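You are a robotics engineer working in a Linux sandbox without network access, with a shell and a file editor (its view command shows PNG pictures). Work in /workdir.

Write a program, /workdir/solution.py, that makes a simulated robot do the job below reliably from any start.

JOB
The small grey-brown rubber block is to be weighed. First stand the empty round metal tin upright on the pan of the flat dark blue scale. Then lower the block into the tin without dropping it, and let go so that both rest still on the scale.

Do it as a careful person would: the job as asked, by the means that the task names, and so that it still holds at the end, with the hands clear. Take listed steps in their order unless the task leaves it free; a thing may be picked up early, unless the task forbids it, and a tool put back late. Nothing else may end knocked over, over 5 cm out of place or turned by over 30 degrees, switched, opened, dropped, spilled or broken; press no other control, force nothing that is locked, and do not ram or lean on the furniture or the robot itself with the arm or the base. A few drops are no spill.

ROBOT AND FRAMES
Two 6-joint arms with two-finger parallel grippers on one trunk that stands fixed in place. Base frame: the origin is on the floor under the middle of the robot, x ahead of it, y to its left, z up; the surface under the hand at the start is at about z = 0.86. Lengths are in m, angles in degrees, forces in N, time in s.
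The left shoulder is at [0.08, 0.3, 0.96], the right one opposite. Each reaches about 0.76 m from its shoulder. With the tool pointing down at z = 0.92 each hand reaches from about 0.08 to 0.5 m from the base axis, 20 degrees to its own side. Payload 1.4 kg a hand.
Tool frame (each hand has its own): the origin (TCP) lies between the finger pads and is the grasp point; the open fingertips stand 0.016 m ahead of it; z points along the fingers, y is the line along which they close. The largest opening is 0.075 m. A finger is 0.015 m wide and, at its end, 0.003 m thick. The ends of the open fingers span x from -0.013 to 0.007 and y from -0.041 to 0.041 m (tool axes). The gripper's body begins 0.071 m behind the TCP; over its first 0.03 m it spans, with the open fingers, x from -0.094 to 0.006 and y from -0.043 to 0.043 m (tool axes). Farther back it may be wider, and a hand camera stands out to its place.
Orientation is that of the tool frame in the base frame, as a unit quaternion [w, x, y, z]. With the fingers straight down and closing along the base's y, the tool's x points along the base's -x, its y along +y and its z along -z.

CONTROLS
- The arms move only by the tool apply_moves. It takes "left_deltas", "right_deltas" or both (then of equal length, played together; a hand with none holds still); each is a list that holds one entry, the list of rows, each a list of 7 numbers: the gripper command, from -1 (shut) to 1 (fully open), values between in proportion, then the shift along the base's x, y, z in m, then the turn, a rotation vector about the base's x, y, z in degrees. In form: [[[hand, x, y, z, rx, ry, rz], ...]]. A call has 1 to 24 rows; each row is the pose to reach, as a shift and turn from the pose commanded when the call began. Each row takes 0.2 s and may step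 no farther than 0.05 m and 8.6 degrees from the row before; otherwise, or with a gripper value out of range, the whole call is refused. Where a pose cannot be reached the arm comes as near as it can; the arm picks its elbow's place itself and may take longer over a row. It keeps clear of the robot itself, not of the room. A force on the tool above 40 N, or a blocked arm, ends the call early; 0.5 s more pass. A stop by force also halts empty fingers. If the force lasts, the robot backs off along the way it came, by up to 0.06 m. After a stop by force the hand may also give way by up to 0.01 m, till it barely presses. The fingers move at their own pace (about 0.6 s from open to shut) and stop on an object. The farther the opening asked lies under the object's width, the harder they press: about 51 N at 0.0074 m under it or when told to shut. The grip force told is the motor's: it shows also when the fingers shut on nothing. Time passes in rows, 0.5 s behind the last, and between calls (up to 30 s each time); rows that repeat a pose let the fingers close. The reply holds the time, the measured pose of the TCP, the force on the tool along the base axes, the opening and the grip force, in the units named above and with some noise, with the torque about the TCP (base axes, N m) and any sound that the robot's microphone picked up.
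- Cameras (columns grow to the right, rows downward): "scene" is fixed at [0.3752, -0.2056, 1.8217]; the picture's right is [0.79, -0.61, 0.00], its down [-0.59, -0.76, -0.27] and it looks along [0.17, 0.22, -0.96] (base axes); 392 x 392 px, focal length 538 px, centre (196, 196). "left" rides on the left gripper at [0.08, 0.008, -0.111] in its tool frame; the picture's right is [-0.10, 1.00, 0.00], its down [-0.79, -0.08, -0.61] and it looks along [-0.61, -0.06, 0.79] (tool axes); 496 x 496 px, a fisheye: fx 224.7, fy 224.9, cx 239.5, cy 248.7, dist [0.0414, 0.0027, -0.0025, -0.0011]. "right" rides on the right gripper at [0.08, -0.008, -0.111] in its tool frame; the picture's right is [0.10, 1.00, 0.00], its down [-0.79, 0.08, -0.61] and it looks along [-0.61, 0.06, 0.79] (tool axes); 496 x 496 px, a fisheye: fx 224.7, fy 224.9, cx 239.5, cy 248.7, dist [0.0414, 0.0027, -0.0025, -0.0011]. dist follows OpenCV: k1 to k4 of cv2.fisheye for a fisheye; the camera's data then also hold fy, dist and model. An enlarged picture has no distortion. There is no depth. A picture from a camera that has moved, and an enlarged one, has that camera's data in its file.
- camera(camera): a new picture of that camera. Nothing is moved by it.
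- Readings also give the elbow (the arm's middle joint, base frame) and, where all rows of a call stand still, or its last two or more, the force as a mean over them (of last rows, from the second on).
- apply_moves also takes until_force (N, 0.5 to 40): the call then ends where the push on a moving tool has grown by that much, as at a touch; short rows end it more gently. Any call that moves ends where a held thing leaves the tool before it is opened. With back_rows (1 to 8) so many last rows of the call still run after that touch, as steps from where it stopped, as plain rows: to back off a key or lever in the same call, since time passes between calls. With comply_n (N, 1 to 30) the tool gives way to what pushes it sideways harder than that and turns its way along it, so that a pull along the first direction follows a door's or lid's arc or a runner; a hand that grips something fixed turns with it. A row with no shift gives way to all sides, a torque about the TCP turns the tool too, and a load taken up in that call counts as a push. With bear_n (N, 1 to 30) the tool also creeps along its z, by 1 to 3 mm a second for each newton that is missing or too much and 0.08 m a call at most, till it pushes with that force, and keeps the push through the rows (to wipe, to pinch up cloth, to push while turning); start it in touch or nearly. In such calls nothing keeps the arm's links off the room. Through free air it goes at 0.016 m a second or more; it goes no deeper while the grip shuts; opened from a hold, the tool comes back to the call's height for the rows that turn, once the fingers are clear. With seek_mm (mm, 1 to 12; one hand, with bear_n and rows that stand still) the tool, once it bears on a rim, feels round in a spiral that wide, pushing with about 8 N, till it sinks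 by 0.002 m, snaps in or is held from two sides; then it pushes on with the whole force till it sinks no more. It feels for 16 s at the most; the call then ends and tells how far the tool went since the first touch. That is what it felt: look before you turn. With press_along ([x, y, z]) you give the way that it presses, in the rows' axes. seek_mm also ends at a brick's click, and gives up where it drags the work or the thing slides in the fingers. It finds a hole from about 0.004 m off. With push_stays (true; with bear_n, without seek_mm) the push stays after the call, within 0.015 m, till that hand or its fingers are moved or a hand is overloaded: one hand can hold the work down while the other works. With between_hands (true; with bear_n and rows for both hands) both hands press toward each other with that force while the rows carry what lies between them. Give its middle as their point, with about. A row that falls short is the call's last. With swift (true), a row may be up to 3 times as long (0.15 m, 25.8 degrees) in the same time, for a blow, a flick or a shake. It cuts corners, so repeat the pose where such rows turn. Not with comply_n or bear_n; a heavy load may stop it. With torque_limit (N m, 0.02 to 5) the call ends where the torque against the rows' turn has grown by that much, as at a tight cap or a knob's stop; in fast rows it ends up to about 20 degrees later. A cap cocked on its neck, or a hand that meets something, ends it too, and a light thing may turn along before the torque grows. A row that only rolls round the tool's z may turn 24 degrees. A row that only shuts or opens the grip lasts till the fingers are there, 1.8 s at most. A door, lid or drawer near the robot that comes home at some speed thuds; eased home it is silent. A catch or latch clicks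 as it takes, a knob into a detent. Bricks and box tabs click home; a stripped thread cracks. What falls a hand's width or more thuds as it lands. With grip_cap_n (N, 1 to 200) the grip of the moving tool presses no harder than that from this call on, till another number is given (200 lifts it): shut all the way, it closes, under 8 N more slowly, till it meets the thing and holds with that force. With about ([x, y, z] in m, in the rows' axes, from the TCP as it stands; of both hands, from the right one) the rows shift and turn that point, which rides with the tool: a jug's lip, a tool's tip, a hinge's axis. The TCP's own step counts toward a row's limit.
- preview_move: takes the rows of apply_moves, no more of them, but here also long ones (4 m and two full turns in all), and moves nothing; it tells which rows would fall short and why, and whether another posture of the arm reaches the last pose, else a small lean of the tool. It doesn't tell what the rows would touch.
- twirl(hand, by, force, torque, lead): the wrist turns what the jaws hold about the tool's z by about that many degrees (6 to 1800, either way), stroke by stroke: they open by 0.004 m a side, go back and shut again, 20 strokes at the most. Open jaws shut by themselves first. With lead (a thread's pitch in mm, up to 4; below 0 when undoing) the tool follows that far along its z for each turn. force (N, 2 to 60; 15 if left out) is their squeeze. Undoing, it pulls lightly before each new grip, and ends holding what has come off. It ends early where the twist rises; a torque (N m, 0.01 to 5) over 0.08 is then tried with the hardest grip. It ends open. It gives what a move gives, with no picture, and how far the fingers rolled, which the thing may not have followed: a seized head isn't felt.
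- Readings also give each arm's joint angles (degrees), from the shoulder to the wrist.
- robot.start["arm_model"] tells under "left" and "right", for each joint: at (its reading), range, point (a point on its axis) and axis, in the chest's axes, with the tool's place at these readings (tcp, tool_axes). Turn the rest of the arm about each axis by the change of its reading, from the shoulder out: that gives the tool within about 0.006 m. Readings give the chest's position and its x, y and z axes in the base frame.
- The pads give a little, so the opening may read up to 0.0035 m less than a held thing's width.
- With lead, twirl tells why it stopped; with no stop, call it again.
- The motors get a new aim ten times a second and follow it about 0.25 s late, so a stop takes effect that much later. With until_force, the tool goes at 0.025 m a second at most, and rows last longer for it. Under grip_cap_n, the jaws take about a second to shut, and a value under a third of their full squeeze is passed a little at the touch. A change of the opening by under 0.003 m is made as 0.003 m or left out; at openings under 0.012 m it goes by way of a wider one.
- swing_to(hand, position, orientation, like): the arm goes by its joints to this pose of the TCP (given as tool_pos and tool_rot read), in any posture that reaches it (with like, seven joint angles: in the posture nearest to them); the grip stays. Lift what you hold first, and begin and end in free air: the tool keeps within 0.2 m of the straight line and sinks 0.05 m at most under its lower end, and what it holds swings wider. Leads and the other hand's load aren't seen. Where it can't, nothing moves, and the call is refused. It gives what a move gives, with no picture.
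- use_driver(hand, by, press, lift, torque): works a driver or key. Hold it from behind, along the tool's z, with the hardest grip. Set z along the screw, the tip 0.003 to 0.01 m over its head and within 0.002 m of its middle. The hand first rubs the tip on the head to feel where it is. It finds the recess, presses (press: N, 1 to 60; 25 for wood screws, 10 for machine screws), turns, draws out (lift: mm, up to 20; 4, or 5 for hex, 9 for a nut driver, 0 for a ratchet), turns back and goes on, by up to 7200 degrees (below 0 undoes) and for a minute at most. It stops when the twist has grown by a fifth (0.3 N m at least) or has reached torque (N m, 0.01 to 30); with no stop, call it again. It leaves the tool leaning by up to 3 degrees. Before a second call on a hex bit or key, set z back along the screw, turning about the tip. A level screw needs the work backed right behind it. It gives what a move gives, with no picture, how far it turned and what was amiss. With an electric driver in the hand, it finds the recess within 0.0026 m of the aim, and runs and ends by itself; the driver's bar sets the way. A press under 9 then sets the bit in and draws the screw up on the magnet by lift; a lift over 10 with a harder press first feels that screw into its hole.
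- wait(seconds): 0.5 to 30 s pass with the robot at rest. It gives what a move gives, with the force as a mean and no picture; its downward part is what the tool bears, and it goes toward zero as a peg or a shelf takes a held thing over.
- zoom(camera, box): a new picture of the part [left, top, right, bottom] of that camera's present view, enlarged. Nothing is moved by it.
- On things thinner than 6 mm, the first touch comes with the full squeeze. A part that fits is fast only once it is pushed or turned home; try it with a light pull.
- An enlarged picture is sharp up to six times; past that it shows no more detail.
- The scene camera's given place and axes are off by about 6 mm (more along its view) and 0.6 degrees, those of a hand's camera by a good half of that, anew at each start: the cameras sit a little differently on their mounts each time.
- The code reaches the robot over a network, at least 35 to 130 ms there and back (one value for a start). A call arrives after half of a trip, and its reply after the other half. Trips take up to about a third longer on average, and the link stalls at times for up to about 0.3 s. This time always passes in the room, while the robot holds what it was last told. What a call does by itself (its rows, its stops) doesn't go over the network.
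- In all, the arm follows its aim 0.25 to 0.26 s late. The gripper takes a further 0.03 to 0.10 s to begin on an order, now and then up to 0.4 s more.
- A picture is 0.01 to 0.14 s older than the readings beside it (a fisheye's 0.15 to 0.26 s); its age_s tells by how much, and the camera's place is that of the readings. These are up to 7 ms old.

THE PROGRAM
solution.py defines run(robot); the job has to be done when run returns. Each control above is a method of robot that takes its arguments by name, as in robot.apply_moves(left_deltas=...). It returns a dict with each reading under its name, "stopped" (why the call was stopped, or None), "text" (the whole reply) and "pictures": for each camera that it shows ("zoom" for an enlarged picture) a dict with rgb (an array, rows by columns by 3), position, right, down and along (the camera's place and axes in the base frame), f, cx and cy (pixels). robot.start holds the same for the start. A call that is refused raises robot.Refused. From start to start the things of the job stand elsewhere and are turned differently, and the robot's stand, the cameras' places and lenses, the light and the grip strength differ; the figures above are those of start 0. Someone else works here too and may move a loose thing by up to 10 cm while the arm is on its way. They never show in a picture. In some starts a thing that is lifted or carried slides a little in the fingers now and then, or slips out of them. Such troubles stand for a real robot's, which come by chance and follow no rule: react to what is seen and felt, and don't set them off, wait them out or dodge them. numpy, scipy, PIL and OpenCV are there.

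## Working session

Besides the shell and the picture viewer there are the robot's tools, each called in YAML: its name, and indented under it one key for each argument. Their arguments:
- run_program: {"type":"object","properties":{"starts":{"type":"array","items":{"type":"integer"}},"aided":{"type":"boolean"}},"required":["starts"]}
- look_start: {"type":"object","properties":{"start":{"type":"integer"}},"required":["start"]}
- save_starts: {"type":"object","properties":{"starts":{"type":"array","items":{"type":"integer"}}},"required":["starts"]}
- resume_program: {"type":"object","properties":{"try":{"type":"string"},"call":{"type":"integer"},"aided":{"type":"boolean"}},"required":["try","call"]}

Start 0 reads:
time_s: 0.0
left_tool_pos: [0.3941, 0.3008, 0.8889]
left_tool_rot: [-0.004, 0.0, 1.0, -0.004]
left_contact_force: [1.1, 0.3, 0.3]
left_torque: [0.02, 0.02, 0.0]
left_grip_width: 0.0751
left_grip_force: 0.0
left_joint angles: [-0.3, 26.4, 0.0, 92.9, 61.3, 89.6, -0.3]
left_elbow: [0.197, 0.3009, 1.196]
right_tool_pos: [0.3964, -0.2999, 0.8853]
right_tool_rot: [-0.002, -0.004, 1.0, -0.003]
right_contact_force: [-0.1, 0.4, 0.3]
right_torque: [0.03, 0.04, 0.01]
right_grip_width: 0.0751
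right_grip_force: 0.1
right_joint angles: [0.2, 26.7, 0.0, 93.2, 60.2, 90.3, -0.3]
right_elbow: [0.1989, -0.299, 1.196]
chest position: [-0.0001, -0.0, 0.9601]
chest axes: [[1.0, 0.0, 0.0], [0.0, 1.0, 0.0], [0.0, 0.0, 1.0]]
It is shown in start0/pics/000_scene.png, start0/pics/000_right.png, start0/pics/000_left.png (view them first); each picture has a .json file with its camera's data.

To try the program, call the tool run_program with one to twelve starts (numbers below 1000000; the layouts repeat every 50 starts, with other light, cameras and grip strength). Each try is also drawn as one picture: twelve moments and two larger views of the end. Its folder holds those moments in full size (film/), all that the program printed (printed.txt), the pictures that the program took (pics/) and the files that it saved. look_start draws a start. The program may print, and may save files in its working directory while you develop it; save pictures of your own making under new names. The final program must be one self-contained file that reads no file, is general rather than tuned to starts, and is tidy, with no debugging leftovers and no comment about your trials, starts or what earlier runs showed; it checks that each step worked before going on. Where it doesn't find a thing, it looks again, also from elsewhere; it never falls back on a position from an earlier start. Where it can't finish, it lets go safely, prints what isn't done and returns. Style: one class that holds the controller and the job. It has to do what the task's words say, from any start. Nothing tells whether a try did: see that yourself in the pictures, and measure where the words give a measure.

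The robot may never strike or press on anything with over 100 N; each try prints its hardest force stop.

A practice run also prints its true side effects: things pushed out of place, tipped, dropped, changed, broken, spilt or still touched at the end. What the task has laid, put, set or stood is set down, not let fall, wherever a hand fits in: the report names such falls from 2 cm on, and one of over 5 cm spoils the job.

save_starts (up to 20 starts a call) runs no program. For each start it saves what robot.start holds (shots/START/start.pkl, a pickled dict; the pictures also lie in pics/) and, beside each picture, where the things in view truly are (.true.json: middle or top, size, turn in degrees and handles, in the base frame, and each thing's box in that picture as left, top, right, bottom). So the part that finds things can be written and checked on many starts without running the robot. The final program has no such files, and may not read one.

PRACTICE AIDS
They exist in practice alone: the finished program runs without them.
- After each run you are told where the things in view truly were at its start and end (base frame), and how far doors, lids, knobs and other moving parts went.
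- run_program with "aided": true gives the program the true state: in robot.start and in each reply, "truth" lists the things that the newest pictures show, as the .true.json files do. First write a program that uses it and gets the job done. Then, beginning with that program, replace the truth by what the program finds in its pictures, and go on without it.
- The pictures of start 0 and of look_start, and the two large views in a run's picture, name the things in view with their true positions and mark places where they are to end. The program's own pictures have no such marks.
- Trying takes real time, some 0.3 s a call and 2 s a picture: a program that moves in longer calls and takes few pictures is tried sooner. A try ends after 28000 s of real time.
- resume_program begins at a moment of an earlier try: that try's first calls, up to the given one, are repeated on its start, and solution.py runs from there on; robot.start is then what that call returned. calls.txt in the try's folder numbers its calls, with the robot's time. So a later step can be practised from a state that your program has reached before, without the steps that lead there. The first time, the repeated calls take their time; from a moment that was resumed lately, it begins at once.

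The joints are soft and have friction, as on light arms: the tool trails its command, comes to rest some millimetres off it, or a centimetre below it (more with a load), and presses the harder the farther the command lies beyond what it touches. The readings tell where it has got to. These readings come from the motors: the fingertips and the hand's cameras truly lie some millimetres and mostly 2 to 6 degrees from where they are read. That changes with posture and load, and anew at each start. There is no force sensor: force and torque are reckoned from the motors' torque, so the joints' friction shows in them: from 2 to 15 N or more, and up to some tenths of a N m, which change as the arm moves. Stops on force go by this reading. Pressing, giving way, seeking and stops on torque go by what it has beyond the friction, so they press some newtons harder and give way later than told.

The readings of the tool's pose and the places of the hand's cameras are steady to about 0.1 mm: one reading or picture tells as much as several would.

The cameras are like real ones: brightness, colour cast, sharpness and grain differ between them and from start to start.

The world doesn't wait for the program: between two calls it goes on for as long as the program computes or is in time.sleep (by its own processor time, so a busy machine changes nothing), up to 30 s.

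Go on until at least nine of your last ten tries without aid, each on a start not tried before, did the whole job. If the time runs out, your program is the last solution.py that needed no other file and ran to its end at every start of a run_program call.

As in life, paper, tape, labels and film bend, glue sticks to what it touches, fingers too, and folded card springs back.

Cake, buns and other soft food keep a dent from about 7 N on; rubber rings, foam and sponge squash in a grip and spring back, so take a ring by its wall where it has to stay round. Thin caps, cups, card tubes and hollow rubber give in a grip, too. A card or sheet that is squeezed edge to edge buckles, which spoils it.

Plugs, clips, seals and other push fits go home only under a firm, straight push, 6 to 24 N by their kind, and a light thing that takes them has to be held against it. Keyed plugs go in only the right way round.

```bash
cd /workdir; ls -laR . | head -50; cat start0/pics/*.json; nproc; python3 -c "import cv2,scipy,numpy;print(cv2.__version__,scipy.__version__,numpy.__version__)"
```

```text
.:
total 16
drwxr-xr-x  4 agent agent 4096 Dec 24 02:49 .
drwxr-xr-x 22 root  root  4096 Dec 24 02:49 ..
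drwxr-xr-x  2 agent agent 4096 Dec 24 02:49 pics
drwxr-xr-x  3 agent agent 4096 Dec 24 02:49 start0

./pics:
total 8
drwxr-xr-x 2 agent agent 4096 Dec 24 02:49 .
drwxr-xr-x 4 agent agent 4096 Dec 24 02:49 ..

./start0:
total 12
drwxr-xr-x 3 agent agent 4096 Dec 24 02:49 .
drwxr-xr-x 4 agent agent 4096 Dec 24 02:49 ..
drwxr-xr-x 2 agent agent 4096 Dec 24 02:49 pics

./start0/pics:
total 868
drwxr-xr-x 2 agent agent   4096 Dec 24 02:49 .
drwxr-xr-x 3 agent agent   4096 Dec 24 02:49 ..
-rw-r--r-- 1 agent agent    276 Jan  1  1970 000_left.json
-rw-r--r-- 1 agent agent 287607 Jan  1  1970 000_left.png
-rw-r--r-- 1 agent agent    276 Jan  1  1970 000_right.json
-rw-r--r-- 1 agent agent 327072 Jan  1  1970 000_right.png
-rw-r--r-- 1 agent agent    199 Jan  1  1970 000_scene.json
-rw-r--r-- 1 agent agent 245945 Jan  1  1970 000_scene.png
{"position": [0.3145, 0.3089, 1.002], "right": [0.0965, 0.9953, -0.0079], "down": [0.7931, -0.0721, 0.6048], "along": [0.6014, -0.0646, -0.7963], "f": 224.7, "cx": 239.5, "cy": 248.7, "fy": 224.9, "dist": [0.0414, 0.0027, -0.0025, -0.0011], "model": "fisheye", "age_s": 0.175}{"position": [0.316, -0.3065, 0.9964], "right": [-0.1062, 0.9943, -0.0056], "down": [0.7882, 0.0876, 0.6092], "along": [0.6062, 0.0603, -0.7931], "f": 224.7, "cx": 239.5, "cy": 248.7, "fy": 224.9, "dist": [0.0414, 0.0027, -0.0025, -0.0011], "model": "fisheye", "age_s": 0.187}{"position": [0.3752, -0.2056, 1.8217], "right": [0.7915, -0.6112, 0.0], "down": [-0.5881, -0.7616, -0.2724], "along": [0.1665, 0.2156, -0.9622], "f": 538.5, "cx": 196.0, "cy": 196.0, "age_s": 0.052}2
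4.12.0 1.16.1 2.3.5
```

View /workdir/start0/pics/000_scene.png

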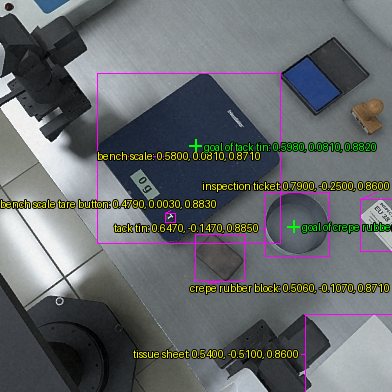

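View /workdir/start0/pics/000_right.png

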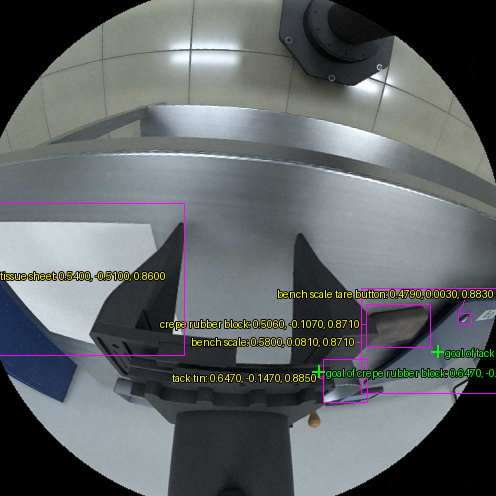

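View /workdir/start0/pics/000_left.png

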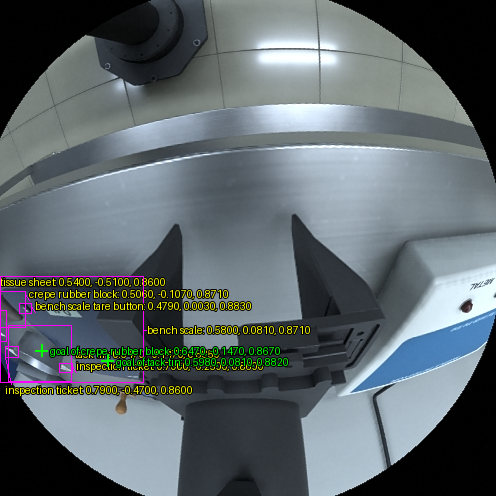

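save_starts:
  starts: [0,1,2,3,4,5,6,7,8,9,10,11,12,13,14,15,16,17,18,19]

```text
shots/0: start.pkl, pics/000_scene.true.json, pics/000_right.true.json, pics/000_left.true.json
shots/1: start.pkl, pics/000_scene.true.json, pics/000_right.true.json, pics/000_left.true.json
shots/2: start.pkl, pics/000_scene.true.json, pics/000_right.true.json, pics/000_left.true.json
shots/3: start.pkl, pics/000_scene.true.json, pics/000_right.true.json, pics/000_left.true.json
shots/4: start.pkl, pics/000_scene.true.json, pics/000_right.true.json, pics/000_left.true.json
shots/5: start.pkl, pics/000_scene.true.json, pics/000_right.true.json, pics/000_left.true.json
shots/6: start.pkl, pics/000_scene.true.json, pics/000_right.true.json, pics/000_left.true.json
shots/7: start.pkl, pics/000_scene.true.json, pics/000_right.true.json, pics/000_left.true.json
shots/8: start.pkl, pics/000_scene.true.json, pics/000_right.true.json, pics/000_left.true.json
shots/9: start.pkl, pics/000_scene.true.json, pics/000_right.true.json, pics/000_left.true.json
shots/10: start.pkl, pics/000_scene.true.json, pics/000_right.true.json, pics/000_left.true.json
shots/11: start.pkl, pics/000_scene.true.json, pics/000_right.true.json, pics/000_left.true.json
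shots/12: start.pkl, pics/000_scene.true.json, pics/000_right.true.json, pics/000_left.true.json
shots/13: start.pkl, pics/000_scene.true.json, pics/000_right.true.json, pics/000_left.true.json
shots/14: start.pkl, pics/000_scene.true.json, pics/000_right.true.json, pics/000_left.true.json
shots/15: start.pkl, pics/000_scene.true.json, pics/000_right.true.json, pics/000_left.true.json
shots/16: start.pkl, pics/000_scene.true.json, pics/000_right.true.json, pics/000_left.true.json
shots/17: start.pkl, pics/000_scene.true.json, pics/000_right.true.json, pics/000_left.true.json
shots/18: start.pkl, pics/000_scene.true.json, pics/000_right.true.json, pics/000_left.true.json
shots/19: start.pkl, pics/000_scene.true.json, pics/000_right.true.json, pics/000_left.true.json
```

```bash
cd /workdir; cat shots/0/pics/000_scene.true.json; echo; ls shots/0/pics; python3 -c "
import pickle
d=pickle.load(open('shots/0/start.pkl','rb'))
for k,v in d.items():
    if k=='pictures':
        for c,p in v.items(): print(c,{a:(b if a!='rgb' else b.shape) for a,b in p.items()})
    else: print(k,repr(v))
"
```

```text
{"time_s": 0.0, "things": [{"name": "tack tin", "centre": [0.647, -0.147, 0.885], "size": [0.112, 0.109, 0.05], "yaw": -3.0, "tilt": 0, "foot_top_z": [0.86, 0.91], "box": [265, 192, 329, 256]}, {"name": "bench scale pan", "top": [0.598, 0.081, 0.882], "size": [0.216, 0.19], "yaw": -90.0}, {"name": "crepe rubber block", "centre": [0.506, -0.107, 0.871], "size": [0.078, 0.052, 0.022], "yaw": 101.0, "tilt": 0, "foot_top_z": [0.86, 0.882], "box": [195, 234, 244, 281]}, {"name": "tissue sheet", "centre": [0.54, -0.51, 0.86], "corners": [[0.402, -0.367, 0.86], [0.418, -0.667, 0.86], [0.678, -0.653, 0.86], [0.662, -0.353, 0.86]], "top_z": 0.86, "own_corners": [[0.678, -0.653, 0.86], [0.662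, -0.353, 0.86], [0.402, -0.367, 0.86], [0.418, -0.667, 0.86]], "lies_open": 1.0, "box": [305, 314, 392, 392]}, {"name": "bench scale", "centre": [0.58, 0.081, 0.871], "size": [0.24, 0.27, 0.022], "yaw": -90.0, "tilt": 0, "foot_top_z": [0.86, 0.882], "box": [97, 73, 280, 243]}, {"name": "bench scale tare button", "centre": [0.479, 0.003, 0.883], "handles": [[0.479, 0.003, 0.885]], "moves": "slides", "axis": [0.0, 0.0, -1.0], "now": -0.0, "shut_open": [0.0, 0.002], "box": [165, 213, 175, 222]}, {"name": "inspection ticket", "centre": [0.79, -0.25, 0.86], "size": [0.09, 0.055, 0.001], "yaw": -89.0, "tilt": 0, "foot_top_z": [0.86, 0.861], "box": [360, 199, 392, 251]}, {"name": "inspection ticket", "centre": [0.79, -0.47, 0.86], "size": [0.09, 0.055, 0.001], "yaw": -89.0, "tilt": 0, "foot_top_z": [0.86, 0.861]}]}
000_left.json
000_left.png
000_left.true.json
000_right.json
000_right.png
000_right.true.json
000_scene.json
000_scene.png
000_scene.true.json
stopped None
text 'time_s: 0.0\nleft_tool_pos: [0.3941, 0.3008, 0.8889]\nleft_tool_rot: [-0.004, 0.0, 1.0, -0.004]\nleft_contact_force: [1.1, 0.3, 0.3]\nleft_torque: [0.02, 0.02, 0.0]\nleft_grip_width: 0.0751\nleft_grip_force: 0.0\nleft_joint angles: [-0.3, 26.4, 0.0, 92.9, 61.3, 89.6, -0.3]\nleft_elbow: [0.197, 0.3009, 1.196]\nright_tool_pos: [0.3964, -0.2999, 0.8853]\nright_tool_rot: [-0.002, -0.004, 1.0, -0.003]\nright_contact_force: [-0.1, 0.4, 0.3]\nright_torque: [0.03, 0.04, 0.01]\nright_grip_width: 0.0751\nright_grip_force: 0.1\nright_joint angles: [0.2, 26.7, 0.0, 93.2, 60.2, 90.3, -0.3]\nright_elbow: [0.1989, -0.299, 1.196]\nchest position: [-0.0001, -0.0, 0.9601]\nchest axes: [[1.0, 0.0, 0.0], [0.0, 1.0, 0.0], [0.0, 0.0, 1.0]]'
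time_s 0.0
left_tool_pos [0.3941, 0.3008, 0.8889]
left_tool_rot [-0.004, 0.0, 1.0, -0.004]
left_contact_force [1.1, 0.3, 0.3]
left_torque [0.02, 0.02, 0.0]
left_grip_width 0.0751
left_grip_force 0.0
left_joint angles [-0.3, 26.4, 0.0, 92.9, 61.3, 89.6, -0.3]
left_elbow [0.197, 0.3009, 1.196]
right_tool_pos [0.3964, -0.2999, 0.8853]
right_tool_rot [-0.002, -0.004, 1.0, -0.003]
right_contact_force [-0.1, 0.4, 0.3]
right_torque [0.03, 0.04, 0.01]
right_grip_width 0.0751
right_grip_force 0.1
right_joint angles [0.2, 26.7, 0.0, 93.2, 60.2, 90.3, -0.3]
right_elbow [0.1989, -0.299, 1.196]
chest position [-0.0001, -0.0, 0.9601]
chest axes [[1.0, 0.0, 0.0], [0.0, 1.0, 0.0], [0.0, 0.0, 1.0]]
scene {'position': array([ 0.3752, -0.2056,  1.8217]), 'right': array([ 0.7915, -0.6112,  0.    ]), 'down': array([-0.5881, -0.7616, -0.2724]), 'along': array([ 0.1665,  0.2156, -0.9622]), 'f': 538.5, 'cx': 196.0, 'cy': 196.0, 'age_s': 0.052, 'rgb': (392, 392, 3)}
right {'position': array([ 0.316 , -0.3065,  0.9964]), 'right': array([-0.1062,  0.9943, -0.0056]), 'down': array([0.7882, 0.0876, 0.6092]), 'along': array([ 0.6062,  0.0603, -0.7931]), 'f': 224.7, 'cx': 239.5, 'cy': 248.7, 'fy': 224.9, 'dist': array([ 0.0414,  0.0027, -0.0025, -0.0011]), 'model': 'fisheye', 'age_s': 0.187, 'rgb': (496, 496, 3)}
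left {'position': array([0.3145, 0.3089, 1.002 ]), 'right': array([ 0.0965,  0.9953, -0.0079]), 'down': array([ 0.7931, -0.0721,  0.6048]), 'along': array([ 0.6014, -0.0646, -0.7963]), 'f': 224.7, 'cx': 239.5, 'cy': 248.7, 'fy': 224.9, 'dist': array([ 0.0414,  0.0027, -0.0025, -0.0011]), 'model': 'fisheye', 'age_s': 0.175, 'rgb': (496, 496, 3)}
arm_model {'left': {'at': [-0.3, 26.41, 0.0, 92.88, 61.26, 89.6, -0.27], 'range': [[-148.0, 173.0], [-88.0, 118.0], [0.0, 0.0], [2.0, 175.0], [-88.0, 88.0], [2.0, 178.0], [-118.0, 118.0]], 'point': [[0.06, 0.3, -0.0409], [0.08, 0.3001, 0.0], [0.08, 0.3001, 0.0], [0.1974, 0.3007, 0.2364], [0.4405, 0.302, 0.1689], [0.4793, 0.3022, 0.0945], [0.4394, 0.3018, 0.0596]], 'axis': [[0.0, 0.0, -1.0], [-0.0053, 1.0, 0.0], [0.0, 0.0, 0.0], [-0.0053, 1.0, 0.0], [-0.0053, 1.0, 0.0], [0.9999, 0.0053, -0.0095], [0.0095, 0.007, 0.9999]], 'slides': [False, False, False, False, False, False, False], 'tcp': [0.3942, 0.3008, -0.071], 'tool_axes': [[-1.0, -0.0007, 0.0095], [-0.0007, 1.0, -0.007], [-0.0095, -0.007, -0.9999]]}, 'right': {'at': [0.22, 26.72, 0.0, 93.23, 60.2, 90.34, -0.25], 'range': [[-148.0, 173.0], [-88.0, 118.0], [0.0, 0.0], [2.0, 175.0], [-88.0, 88.0], [2.0, 178.0], [-118.0, 118.0]], 'point': [[0.06, -0.3, -0.0409], [0.08, -0.2999, 0.0], [0.08, -0.2999, 0.0], [0.1987, -0.2994, 0.2358], [0.441, -0.2985, 0.1655], [0.4803, -0.2984, 0.0914], [0.4407, -0.2988, 0.0562]], 'axis': [[0.0, 0.0, 1.0], [-0.0038, 1.0, 0.0], [0.0, 0.0, 0.0], [-0.0038, 1.0, 0.0], [-0.0038, 1.0, 0.0], [-1.0, -0.0038, 0.0027], [-0.0026, -0.0059, -1.0]], 'slides': [False, False, False, False, False, False, False], 'tcp': [0.3963, -0.2999, -0.0747], 'tool_axes': [[-1.0, -0.0082, 0.0027], [-0.0083, 0.9999, -0.0059], [-0.0026, -0.0059, -1.0]]}}
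```

save_starts:
  starts: [20,21,22,23,24,25,26,27,28,29,30,31,32,33,34]

```text
shots/20: start.pkl, pics/000_scene.true.json, pics/000_right.true.json, pics/000_left.true.json
shots/21: start.pkl, pics/000_scene.true.json, pics/000_right.true.json, pics/000_left.true.json
shots/22: start.pkl, pics/000_scene.true.json, pics/000_right.true.json, pics/000_left.true.json
shots/23: start.pkl, pics/000_scene.true.json, pics/000_right.true.json, pics/000_left.true.json
shots/24: start.pkl, pics/000_scene.true.json, pics/000_right.true.json, pics/000_left.true.json
shots/25: start.pkl, pics/000_scene.true.json, pics/000_right.true.json, pics/000_left.true.json
shots/26: start.pkl, pics/000_scene.true.json, pics/000_right.true.json, pics/000_left.true.json
shots/27: start.pkl, pics/000_scene.true.json, pics/000_right.true.json, pics/000_left.true.json
shots/28: start.pkl, pics/000_scene.true.json, pics/000_right.true.json, pics/000_left.true.json
shots/29: start.pkl, pics/000_scene.true.json, pics/000_right.true.json, pics/000_left.true.json
shots/30: start.pkl, pics/000_scene.true.json, pics/000_right.true.json, pics/000_left.true.json
shots/31: start.pkl, pics/000_scene.true.json, pics/000_right.true.json, pics/000_left.true.json
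shots/32: start.pkl, pics/000_scene.true.json, pics/000_right.true.json, pics/000_left.true.json
shots/33: start.pkl, pics/000_scene.true.json, pics/000_right.true.json, pics/000_left.true.json
shots/34: start.pkl, pics/000_scene.true.json, pics/000_right.true.json, pics/000_left.true.json
```

```bash
cd /workdir; cat > mont.py <<'E'
import pickle,json,numpy as np,cv2,sys
def mont(ids,name,cols=5,cam='scene'):
    ims=[]
    for i in ids:
        d=pickle.load(open(f'shots/{i}/start.pkl','rb'))
        im=d['pictures'][cam]['rgb'][:,:,::-1].copy()
        cv2.putText(im,str(i),(5,20),0,0.7,(0,255,255),2)
        ims.append(im)
    while len(ims)%cols: ims.append(np.zeros_like(ims[0]))
    cv2.imwrite(name,np.vstack([np.hstack(ims[k:k+cols]) for k in range(0,len(ims),cols)]))
if __name__=='__main__':
    mont(range(0,12),'m0.png',4);mont(range(12,24),'m1.png',4);mont(range(24,35),'m2.png',4)
E
python3 mont.py
python3 - <<'E'
import json,pickle
for i in range(35):
    t=json.load(open(f'/workdir/shots/{i}/pics/000_scene.true.json'))['things']
    d=pickle.load(open(f'/workdir/shots/{i}/start.pkl','rb'))
    s=f'{i:2d} '
    for n in ['tack tin','crepe rubber block','bench scale','bench scale pan']:
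        for x in t:
            if x['name']==n: s+=f"{n[-5:]} {x.get('centre',x.get('top'))} {x['size']} {x['yaw']} | "
    print(s)
    print('    ',d['left_tool_pos'],d['right_tool_pos'],d['chest position'],d['pictures']['scene']['position'],d['pictures']['scene']['f'],sorted(set(x['name'] for x in t)-{'tack tin','crepe rubber block','bench scale','bench scale pan','bench scale tare button'}))
E
```

```text
 0 k tin [0.647, -0.147, 0.885] [0.112, 0.109, 0.05] -3.0 | block [0.506, -0.107, 0.871] [0.078, 0.052, 0.022] 101.0 | scale [0.58, 0.081, 0.871] [0.24, 0.27, 0.022] -90.0 | e pan [0.598, 0.081, 0.882] [0.216, 0.19] -90.0 | 
     [0.3941, 0.3008, 0.8889] [0.3964, -0.2999, 0.8853] [-0.0001, -0.0, 0.9601] [ 0.3752 -0.2056  1.8217] 538.5 ['inspection ticket', 'tissue sheet']
 1 k tin [0.595, -0.143, 0.885] [0.112, 0.109, 0.05] -92.0 | block [0.434, -0.03, 0.871] [0.078, 0.052, 0.022] -158.0 | scale [0.514, 0.15, 0.871] [0.24, 0.27, 0.022] -90.0 | e pan [0.532, 0.15, 0.882] [0.216, 0.19] -90.0 | 
     [0.3061, 0.298, 0.885] [0.394, -0.3036, 0.8846] [0.0002, -0.0, 0.9601] [0.1117 0.0048 1.8039] 491.8 ['inspection ticket', 'tissue sheet']
 2 k tin [0.64, -0.043, 0.885] [0.112, 0.109, 0.05] 94.0 | block [0.376, -0.115, 0.871] [0.078, 0.052, 0.022] -77.0 | scale [0.52, 0.15, 0.871] [0.24, 0.27, 0.022] -90.0 | e pan [0.538, 0.15, 0.882] [0.216, 0.19] -90.0 | 
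     [0.3071, 0.2997, 0.8857] [0.3962, -0.3024, 0.8854] [0.0001, -0.0002, 0.96] [0.2376 0.1224 1.833 ] 448.6 ['inspection ticket', 'tissue sheet']
 3 k tin [0.678, -0.207, 0.885] [0.112, 0.109, 0.05] -132.0 | block [0.475, -0.186, 0.871] [0.078, 0.052, 0.022] 138.0 | scale [0.552, 0.05, 0.871] [0.24, 0.27, 0.022] -90.0 | e pan [0.57, 0.05, 0.882] [0.216, 0.19] -90.0 | 
     [0.3934, 0.3024, 0.8888] [0.3979, -0.3023, 0.8851] [0.0, 0.0001, 0.9601] [ 0.5112 -0.1421  1.9027] 470.4 ['inspection ticket', 'tissue sheet']
 4 k tin [0.603, -0.209, 0.885] [0.112, 0.109, 0.05] 13.0 | block [0.388, -0.221, 0.871] [0.078, 0.052, 0.022] 136.0 | scale [0.53, -0.008, 0.871] [0.24, 0.27, 0.022] -90.0 | e pan [0.548, -0.008, 0.882] [0.216, 0.19] -90.0 | 
     [0.3936, 0.3012, 0.8922] [0.3073, -0.3007, 0.8846] [-0.0, -0.0001, 0.9599] [ 0.1129 -0.1335  1.8419] 485.3 ['inspection ticket', 'tissue sheet']
 5 k tin [0.688, -0.153, 0.885] [0.112, 0.109, 0.05] -101.0 | block [0.479, -0.235, 0.871] [0.078, 0.052, 0.022] -146.0 | scale [0.533, 0.1, 0.871] [0.24, 0.27, 0.022] -90.0 | e pan [0.551, 0.1, 0.882] [0.216, 0.19] -90.0 | 
     [0.3975, 0.3028, 0.8859] [0.3938, -0.2996, 0.8847] [-0.0001, 0.0001, 0.9601] [ 0.5102 -0.2647  1.8262] 454.5 ['inspection ticket', 'tissue sheet']
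 6 k tin [0.594, 0.002, 0.885] [0.112, 0.109, 0.05] 164.0 | block [0.404, -0.091, 0.871] [0.078, 0.052, 0.022] -58.0 | scale [0.53, 0.229, 0.871] [0.24, 0.27, 0.022] -90.0 | e pan [0.548, 0.229, 0.882] [0.216, 0.19] -90.0 | 
     [0.3054, 0.2996, 0.886] [0.3996, -0.2979, 0.8854] [-0.0, 0.0, 0.96] [0.1989 0.1477 1.8269] 453.3 ['inspection ticket', 'tissue sheet']
 7 k tin [0.729, -0.105, 0.885] [0.112, 0.109, 0.05] -10.0 | block [0.409, -0.15, 0.871] [0.078, 0.052, 0.022] 123.0 | scale [0.53, 0.128, 0.871] [0.24, 0.27, 0.022] -90.0 | e pan [0.548, 0.128, 0.882] [0.216, 0.19] -90.0 | 
     [0.3966, 0.2987, 0.8859] [0.3947, -0.2998, 0.8853] [0.0001, 0.0, 0.96] [0.2058 0.1433 1.8288] 415.3 ['inspection ticket', 'tissue sheet']
 8 k tin [0.625, -0.019, 0.885] [0.112, 0.109, 0.05] 26.0 | block [0.464, -0.006, 0.871] [0.078, 0.052, 0.022] 67.0 | scale [0.58, 0.262, 0.871] [0.24, 0.27, 0.022] -90.0 | e pan [0.598, 0.262, 0.882] [0.216, 0.19] -90.0 | 
     [0.3973, 0.2987, 0.886] [0.3975, -0.2992, 0.8851] [-0.0001, 0.0001, 0.9598] [ 0.2596 -0.1897  1.8241] 437.2 ['inspection ticket', 'tissue sheet']
 9 k tin [0.716, -0.195, 0.885] [0.112, 0.109, 0.05] 30.0 | block [0.494, -0.113, 0.871] [0.078, 0.052, 0.022] 167.0 | scale [0.676, 0.1, 0.871] [0.24, 0.27, 0.022] -90.0 | e pan [0.694, 0.1, 0.882] [0.216, 0.19] -90.0 | 
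     [0.3981, 0.3008, 0.8856] [0.3981, -0.2974, 0.8847] [-0.0002, 0.0001, 0.9599] [ 0.6141 -0.1201  1.898 ] 413.5 ['inspection ticket', 'tissue sheet']
10 k tin [0.708, -0.062, 0.885] [0.112, 0.109, 0.05] -96.0 | block [0.431, -0.066, 0.871] [0.078, 0.052, 0.022] 31.0 | scale [0.53, 0.184, 0.871] [0.24, 0.27, 0.022] -90.0 | e pan [0.548, 0.184, 0.882] [0.216, 0.19] -90.0 | 
     [0.3071, 0.302, 0.8852] [0.3992, -0.297, 0.8856] [0.0, 0.0001, 0.9601] [ 0.3044 -0.0708  1.8625] 457.0 ['inspection ticket', 'tissue sheet']
11 k tin [0.683, -0.072, 0.885] [0.112, 0.109, 0.05] 140.0 | block [0.382, -0.038, 0.871] [0.078, 0.052, 0.022] -88.0 | scale [0.58, 0.229, 0.871] [0.24, 0.27, 0.022] -90.0 | e pan [0.598, 0.229, 0.882] [0.216, 0.19] -90.0 | 
     [0.3981, 0.2992, 0.8859] [0.3968, -0.3017, 0.8846] [0.0001, 0.0002, 0.96] [0.1444 0.0503 1.8275] 400.0 ['inspection ticket', 'tissue sheet']
12 k tin [0.662, -0.019, 0.885] [0.112, 0.109, 0.05] -172.0 | block [0.386, 0.031, 0.871] [0.078, 0.052, 0.022] -111.0 | scale [0.53, 0.263, 0.871] [0.24, 0.27, 0.022] -90.0 | e pan [0.548, 0.263, 0.882] [0.216, 0.19] -90.0 | 
     [0.3067, 0.3014, 0.886] [0.3984, -0.3018, 0.8855] [-0.0001, -0.0, 0.96] [ 0.1975 -0.0627  1.8397] 442.4 ['inspection ticket', 'tissue sheet']
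13 k tin [0.623, -0.067, 0.885] [0.112, 0.109, 0.05] -65.0 | block [0.376, -0.008, 0.871] [0.078, 0.052, 0.022] 38.0 | scale [0.53, 0.235, 0.871] [0.24, 0.27, 0.022] -90.0 | e pan [0.548, 0.235, 0.882] [0.216, 0.19] -90.0 | 
     [0.308, 0.2988, 0.8866] [0.3976, -0.3001, 0.8856] [-0.0, 0.0001, 0.96] [0.3808 0.0904 1.865 ] 392.1 ['inspection ticket', 'tissue sheet']
14 k tin [0.563, -0.066, 0.885] [0.112, 0.109, 0.05] -125.0 | block [0.381, -0.157, 0.871] [0.078, 0.052, 0.022] 12.0 | scale [0.474, 0.15, 0.871] [0.24, 0.27, 0.022] -90.0 | e pan [0.492, 0.15, 0.882] [0.216, 0.19] -90.0 | 
     [0.3029, 0.2981, 0.8912] [0.3941, -0.3026, 0.8856] [0.0001, -0.0, 0.9601] [ 0.2036 -0.086   1.8273] 481.6 ['inspection ticket', 'tissue sheet']
15 k tin [0.569, -0.059, 0.885] [0.112, 0.109, 0.05] 161.0 | block [0.434, -0.053, 0.871] [0.078, 0.052, 0.022] -137.0 | scale [0.546, 0.15, 0.871] [0.24, 0.27, 0.022] -90.0 | e pan [0.564, 0.15, 0.882] [0.216, 0.19] -90.0 | 
     [0.3072, 0.299, 0.8859] [0.3965, -0.2997, 0.8851] [-0.0, 0.0001, 0.96] [0.4798 0.0274 1.8602] 529.0 ['inspection ticket', 'tissue sheet']
16 k tin [0.622, -0.081, 0.885] [0.112, 0.109, 0.05] -120.0 | block [0.473, -0.044, 0.871] [0.078, 0.052, 0.022] -175.0 | scale [0.53, 0.129, 0.871] [0.24, 0.27, 0.022] -90.0 | e pan [0.548, 0.129, 0.882] [0.216, 0.19] -90.0 | 
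     [0.3058, 0.3006, 0.8847] [0.3956, -0.3033, 0.8844] [0.0001, -0.0002, 0.96] [0.2961 0.1916 1.8417] 538.5 ['inspection ticket', 'tissue sheet']
17 k tin [0.735, -0.09, 0.885] [0.112, 0.109, 0.05] -82.0 | block [0.425, -0.126, 0.871] [0.078, 0.052, 0.022] 93.0 | scale [0.58, 0.178, 0.871] [0.24, 0.27, 0.022] -90.0 | e pan [0.598, 0.178, 0.882] [0.216, 0.19] -90.0 | 
     [0.3992, 0.3037, 0.8861] [0.3971, -0.3008, 0.8852] [-0.0001, -0.0001, 0.9599] [ 0.6811 -0.2611  1.8085] 422.5 ['inspection ticket', 'tissue sheet']
18 k tin [0.616, -0.211, 0.885] [0.112, 0.109, 0.05] 40.0 | block [0.465, -0.146, 0.871] [0.078, 0.052, 0.022] -95.0 | scale [0.58, 0.131, 0.871] [0.24, 0.27, 0.022] -90.0 | e pan [0.598, 0.131, 0.882] [0.216, 0.19] -90.0 | 
     [0.3935, 0.3006, 0.8881] [0.398, -0.2986, 0.8852] [0.0, -0.0, 0.9599] [0.4208 0.1959 1.8792] 495.7 ['inspection ticket', 'tissue sheet']
19 k tin [0.449, -0.228, 0.885] [0.112, 0.109, 0.05] -27.0 | block [0.391, -0.109, 0.871] [0.078, 0.052, 0.022] -174.0 | scale [0.434, 0.1, 0.871] [0.24, 0.27, 0.022] -90.0 | e pan [0.452, 0.1, 0.882] [0.216, 0.19] -90.0 | 
     [0.3986, 0.2993, 0.886] [0.3071, -0.2979, 0.8843] [-0.0, -0.0001, 0.96] [ 0.0874 -0.1215  1.8258] 494.9 ['ink pad', 'inspection ticket', 'tissue sheet']
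20 k tin [0.515, -0.269, 0.885] [0.112, 0.109, 0.05] 89.0 | block [0.396, -0.258, 0.871] [0.078, 0.052, 0.022] -154.0 | scale [0.58, -0.04, 0.871] [0.24, 0.27, 0.022] -90.0 | e pan [0.598, -0.04, 0.882] [0.216, 0.19] -90.0 | 
     [0.3981, 0.2996, 0.8852] [0.3063, -0.2999, 0.8846] [-0.0002, -0.0, 0.96] [ 0.5016 -0.0845  1.8673] 538.5 ['tissue sheet']
21 k tin [0.69, -0.138, 0.885] [0.112, 0.109, 0.05] 89.0 | block [0.528, -0.069, 0.871] [0.078, 0.052, 0.022] 67.0 | scale [0.58, 0.143, 0.871] [0.24, 0.27, 0.022] -90.0 | e pan [0.598, 0.143, 0.882] [0.216, 0.19] -90.0 | 
     [0.3986, 0.2972, 0.8859] [0.3983, -0.2971, 0.8851] [-0.0001, 0.0001, 0.9601] [0.6813 0.2449 1.804 ] 484.0 ['inspection ticket', 'tissue sheet']
22 k tin [0.74, -0.212, 0.885] [0.112, 0.109, 0.05] -7.0 | block [0.545, -0.255, 0.871] [0.078, 0.052, 0.022] -58.0 | scale [0.63, 0.014, 0.871] [0.24, 0.27, 0.022] -90.0 | e pan [0.648, 0.014, 0.882] [0.216, 0.19] -90.0 | 
     [0.3937, 0.301, 0.8919] [0.3969, -0.3011, 0.8846] [-0.0002, 0.0001, 0.96] [ 0.5166 -0.2005  1.8734] 472.4 ['inspection ticket', 'tissue sheet']
23 k tin [0.654, -0.115, 0.885] [0.112, 0.109, 0.05] -84.0 | block [0.515, -0.136, 0.871] [0.078, 0.052, 0.022] 90.0 | scale [0.542, 0.1, 0.871] [0.24, 0.27, 0.022] -90.0 | e pan [0.56, 0.1, 0.882] [0.216, 0.19] -90.0 | 
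     [0.3985, 0.3004, 0.8855] [0.3967, -0.2996, 0.8845] [-0.0001, 0.0, 0.9599] [0.2673 0.2022 1.7994] 421.5 ['inspection ticket', 'tissue sheet']
24 k tin [0.665, -0.029, 0.885] [0.112, 0.109, 0.05] -97.0 | block [0.484, 0.048, 0.871] [0.078, 0.052, 0.022] 22.0 | scale [0.63, 0.311, 0.871] [0.24, 0.27, 0.022] -90.0 | e pan [0.648, 0.311, 0.882] [0.216, 0.19] -90.0 | 
     [0.397, 0.3035, 0.8862] [0.3984, -0.2975, 0.8851] [0.0, 0.0001, 0.9601] [0.5318 0.3506 1.8553] 451.0 ['inspection ticket', 'tissue sheet']
25 k tin [0.662, -0.058, 0.885] [0.112, 0.109, 0.05] 164.0 | block [0.524, -0.105, 0.871] [0.078, 0.052, 0.022] -160.0 | scale [0.58, 0.164, 0.871] [0.24, 0.27, 0.022] -90.0 | e pan [0.598, 0.164, 0.882] [0.216, 0.19] -90.0 | 
     [0.3941, 0.3006, 0.8876] [0.3981, -0.2974, 0.8856] [0.0001, -0.0, 0.96] [ 0.5681 -0.0366  1.8568] 538.5 ['inspection ticket', 'tissue sheet']
26 k tin [0.655, -0.265, 0.885] [0.112, 0.109, 0.05] -171.0 | block [0.374, -0.249, 0.871] [0.078, 0.052, 0.022] -92.0 | scale [0.58, -0.05, 0.871] [0.24, 0.27, 0.022] -90.0 | e pan [0.598, -0.05, 0.882] [0.216, 0.19] -90.0 | 
     [0.3977, 0.3001, 0.8848] [0.307, -0.3004, 0.8843] [0.0001, 0.0001, 0.96] [0.5787 0.1867 1.9161] 480.7 ['tissue sheet']
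27 k tin [0.674, -0.078, 0.885] [0.112, 0.109, 0.05] -173.0 | block [0.408, -0.139, 0.871] [0.078, 0.052, 0.022] -26.0 | scale [0.58, 0.119, 0.871] [0.24, 0.27, 0.022] -90.0 | e pan [0.598, 0.119, 0.882] [0.216, 0.19] -90.0 | 
     [0.3975, 0.3028, 0.8864] [0.3987, -0.2998, 0.8852] [0.0001, -0.0002, 0.9601] [ 0.4986 -0.2053  1.8238] 427.8 ['inspection ticket', 'tissue sheet']
28 k tin [0.682, -0.174, 0.885] [0.112, 0.109, 0.05] -173.0 | block [0.443, -0.184, 0.871] [0.078, 0.052, 0.022] 16.0 | scale [0.63, 0.033, 0.871] [0.24, 0.27, 0.022] -90.0 | e pan [0.648, 0.033, 0.882] [0.216, 0.19] -90.0 | 
     [0.3973, 0.297, 0.8873] [0.3985, -0.301, 0.8857] [-0.0002, -0.0001, 0.9599] [ 0.3401 -0.0806  1.8739] 440.6 ['inspection ticket', 'tissue sheet']
29 k tin [0.587, -0.156, 0.885] [0.112, 0.109, 0.05] -128.0 | block [0.439, -0.093, 0.871] [0.078, 0.052, 0.022] -172.0 | scale [0.53, 0.167, 0.871] [0.24, 0.27, 0.022] -90.0 | e pan [0.548, 0.167, 0.882] [0.216, 0.19] -90.0 | 
     [0.3068, 0.2979, 0.8843] [0.3992, -0.2991, 0.8855] [0.0001, -0.0001, 0.9601] [ 0.2549 -0.1336  1.8357] 481.9 ['inspection ticket', 'tissue sheet']
30 k tin [0.662, -0.035, 0.885] [0.112, 0.109, 0.05] 87.0 | block [0.503, -0.005, 0.871] [0.078, 0.052, 0.022] -112.0 | scale [0.53, 0.191, 0.871] [0.24, 0.27, 0.022] -90.0 | e pan [0.548, 0.191, 0.882] [0.216, 0.19] -90.0 | 
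     [0.3054, 0.2999, 0.886] [0.3974, -0.3004, 0.8853] [-0.0, -0.0001, 0.9599] [0.383  0.0642 1.8796] 505.4 ['inspection ticket', 'tissue sheet']
31 k tin [0.592, -0.164, 0.885] [0.112, 0.109, 0.05] -96.0 | block [0.415, -0.14, 0.871] [0.078, 0.052, 0.022] 170.0 | scale [0.58, 0.032, 0.871] [0.24, 0.27, 0.022] -90.0 | e pan [0.598, 0.032, 0.882] [0.216, 0.19] -90.0 | 
     [0.3985, 0.3007, 0.8864] [0.3986, -0.3, 0.885] [0.0001, -0.0, 0.9601] [ 0.3011 -0.1185  1.8295] 420.7 ['inspection ticket', 'tissue sheet']
32 k tin [0.646, -0.091, 0.885] [0.112, 0.109, 0.05] -53.0 | block [0.504, -0.175, 0.871] [0.078, 0.052, 0.022] 29.0 | scale [0.53, 0.14, 0.871] [0.24, 0.27, 0.022] -90.0 | e pan [0.548, 0.14, 0.882] [0.216, 0.19] -90.0 | 
     [0.3043, 0.2994, 0.8866] [0.3982, -0.301, 0.8844] [0.0001, 0.0002, 0.96] [0.3464 0.0091 1.8803] 538.5 ['detector switch', 'inspection ticket', 'tissue sheet']
33 k tin [0.556, -0.212, 0.885] [0.112, 0.109, 0.05] 12.0 | block [0.332, -0.228, 0.871] [0.078, 0.052, 0.022] 74.0 | scale [0.53, -0.011, 0.871] [0.24, 0.27, 0.022] -90.0 | e pan [0.548, -0.011, 0.882] [0.216, 0.19] -90.0 | 
     [0.3962, 0.301, 0.8867] [0.3979, -0.2994, 0.8849] [-0.0002, -0.0001, 0.9599] [ 0.3779 -0.2155  1.8756] 493.3 ['inspection ticket', 'tissue sheet']
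34 k tin [0.638, -0.076, 0.885] [0.112, 0.109, 0.05] 138.0 | block [0.568, 0.043, 0.871] [0.078, 0.052, 0.022] -178.0 | scale [0.58, 0.206, 0.871] [0.24, 0.27, 0.022] -90.0 | e pan [0.598, 0.206, 0.882] [0.216, 0.19] -90.0 | 
     [0.3964, 0.3003, 0.8857] [0.3974, -0.3007, 0.8853] [0.0, 0.0, 0.9599] [ 0.5382 -0.1563  1.8553] 538.5 ['inspection ticket', 'tissue sheet']
```

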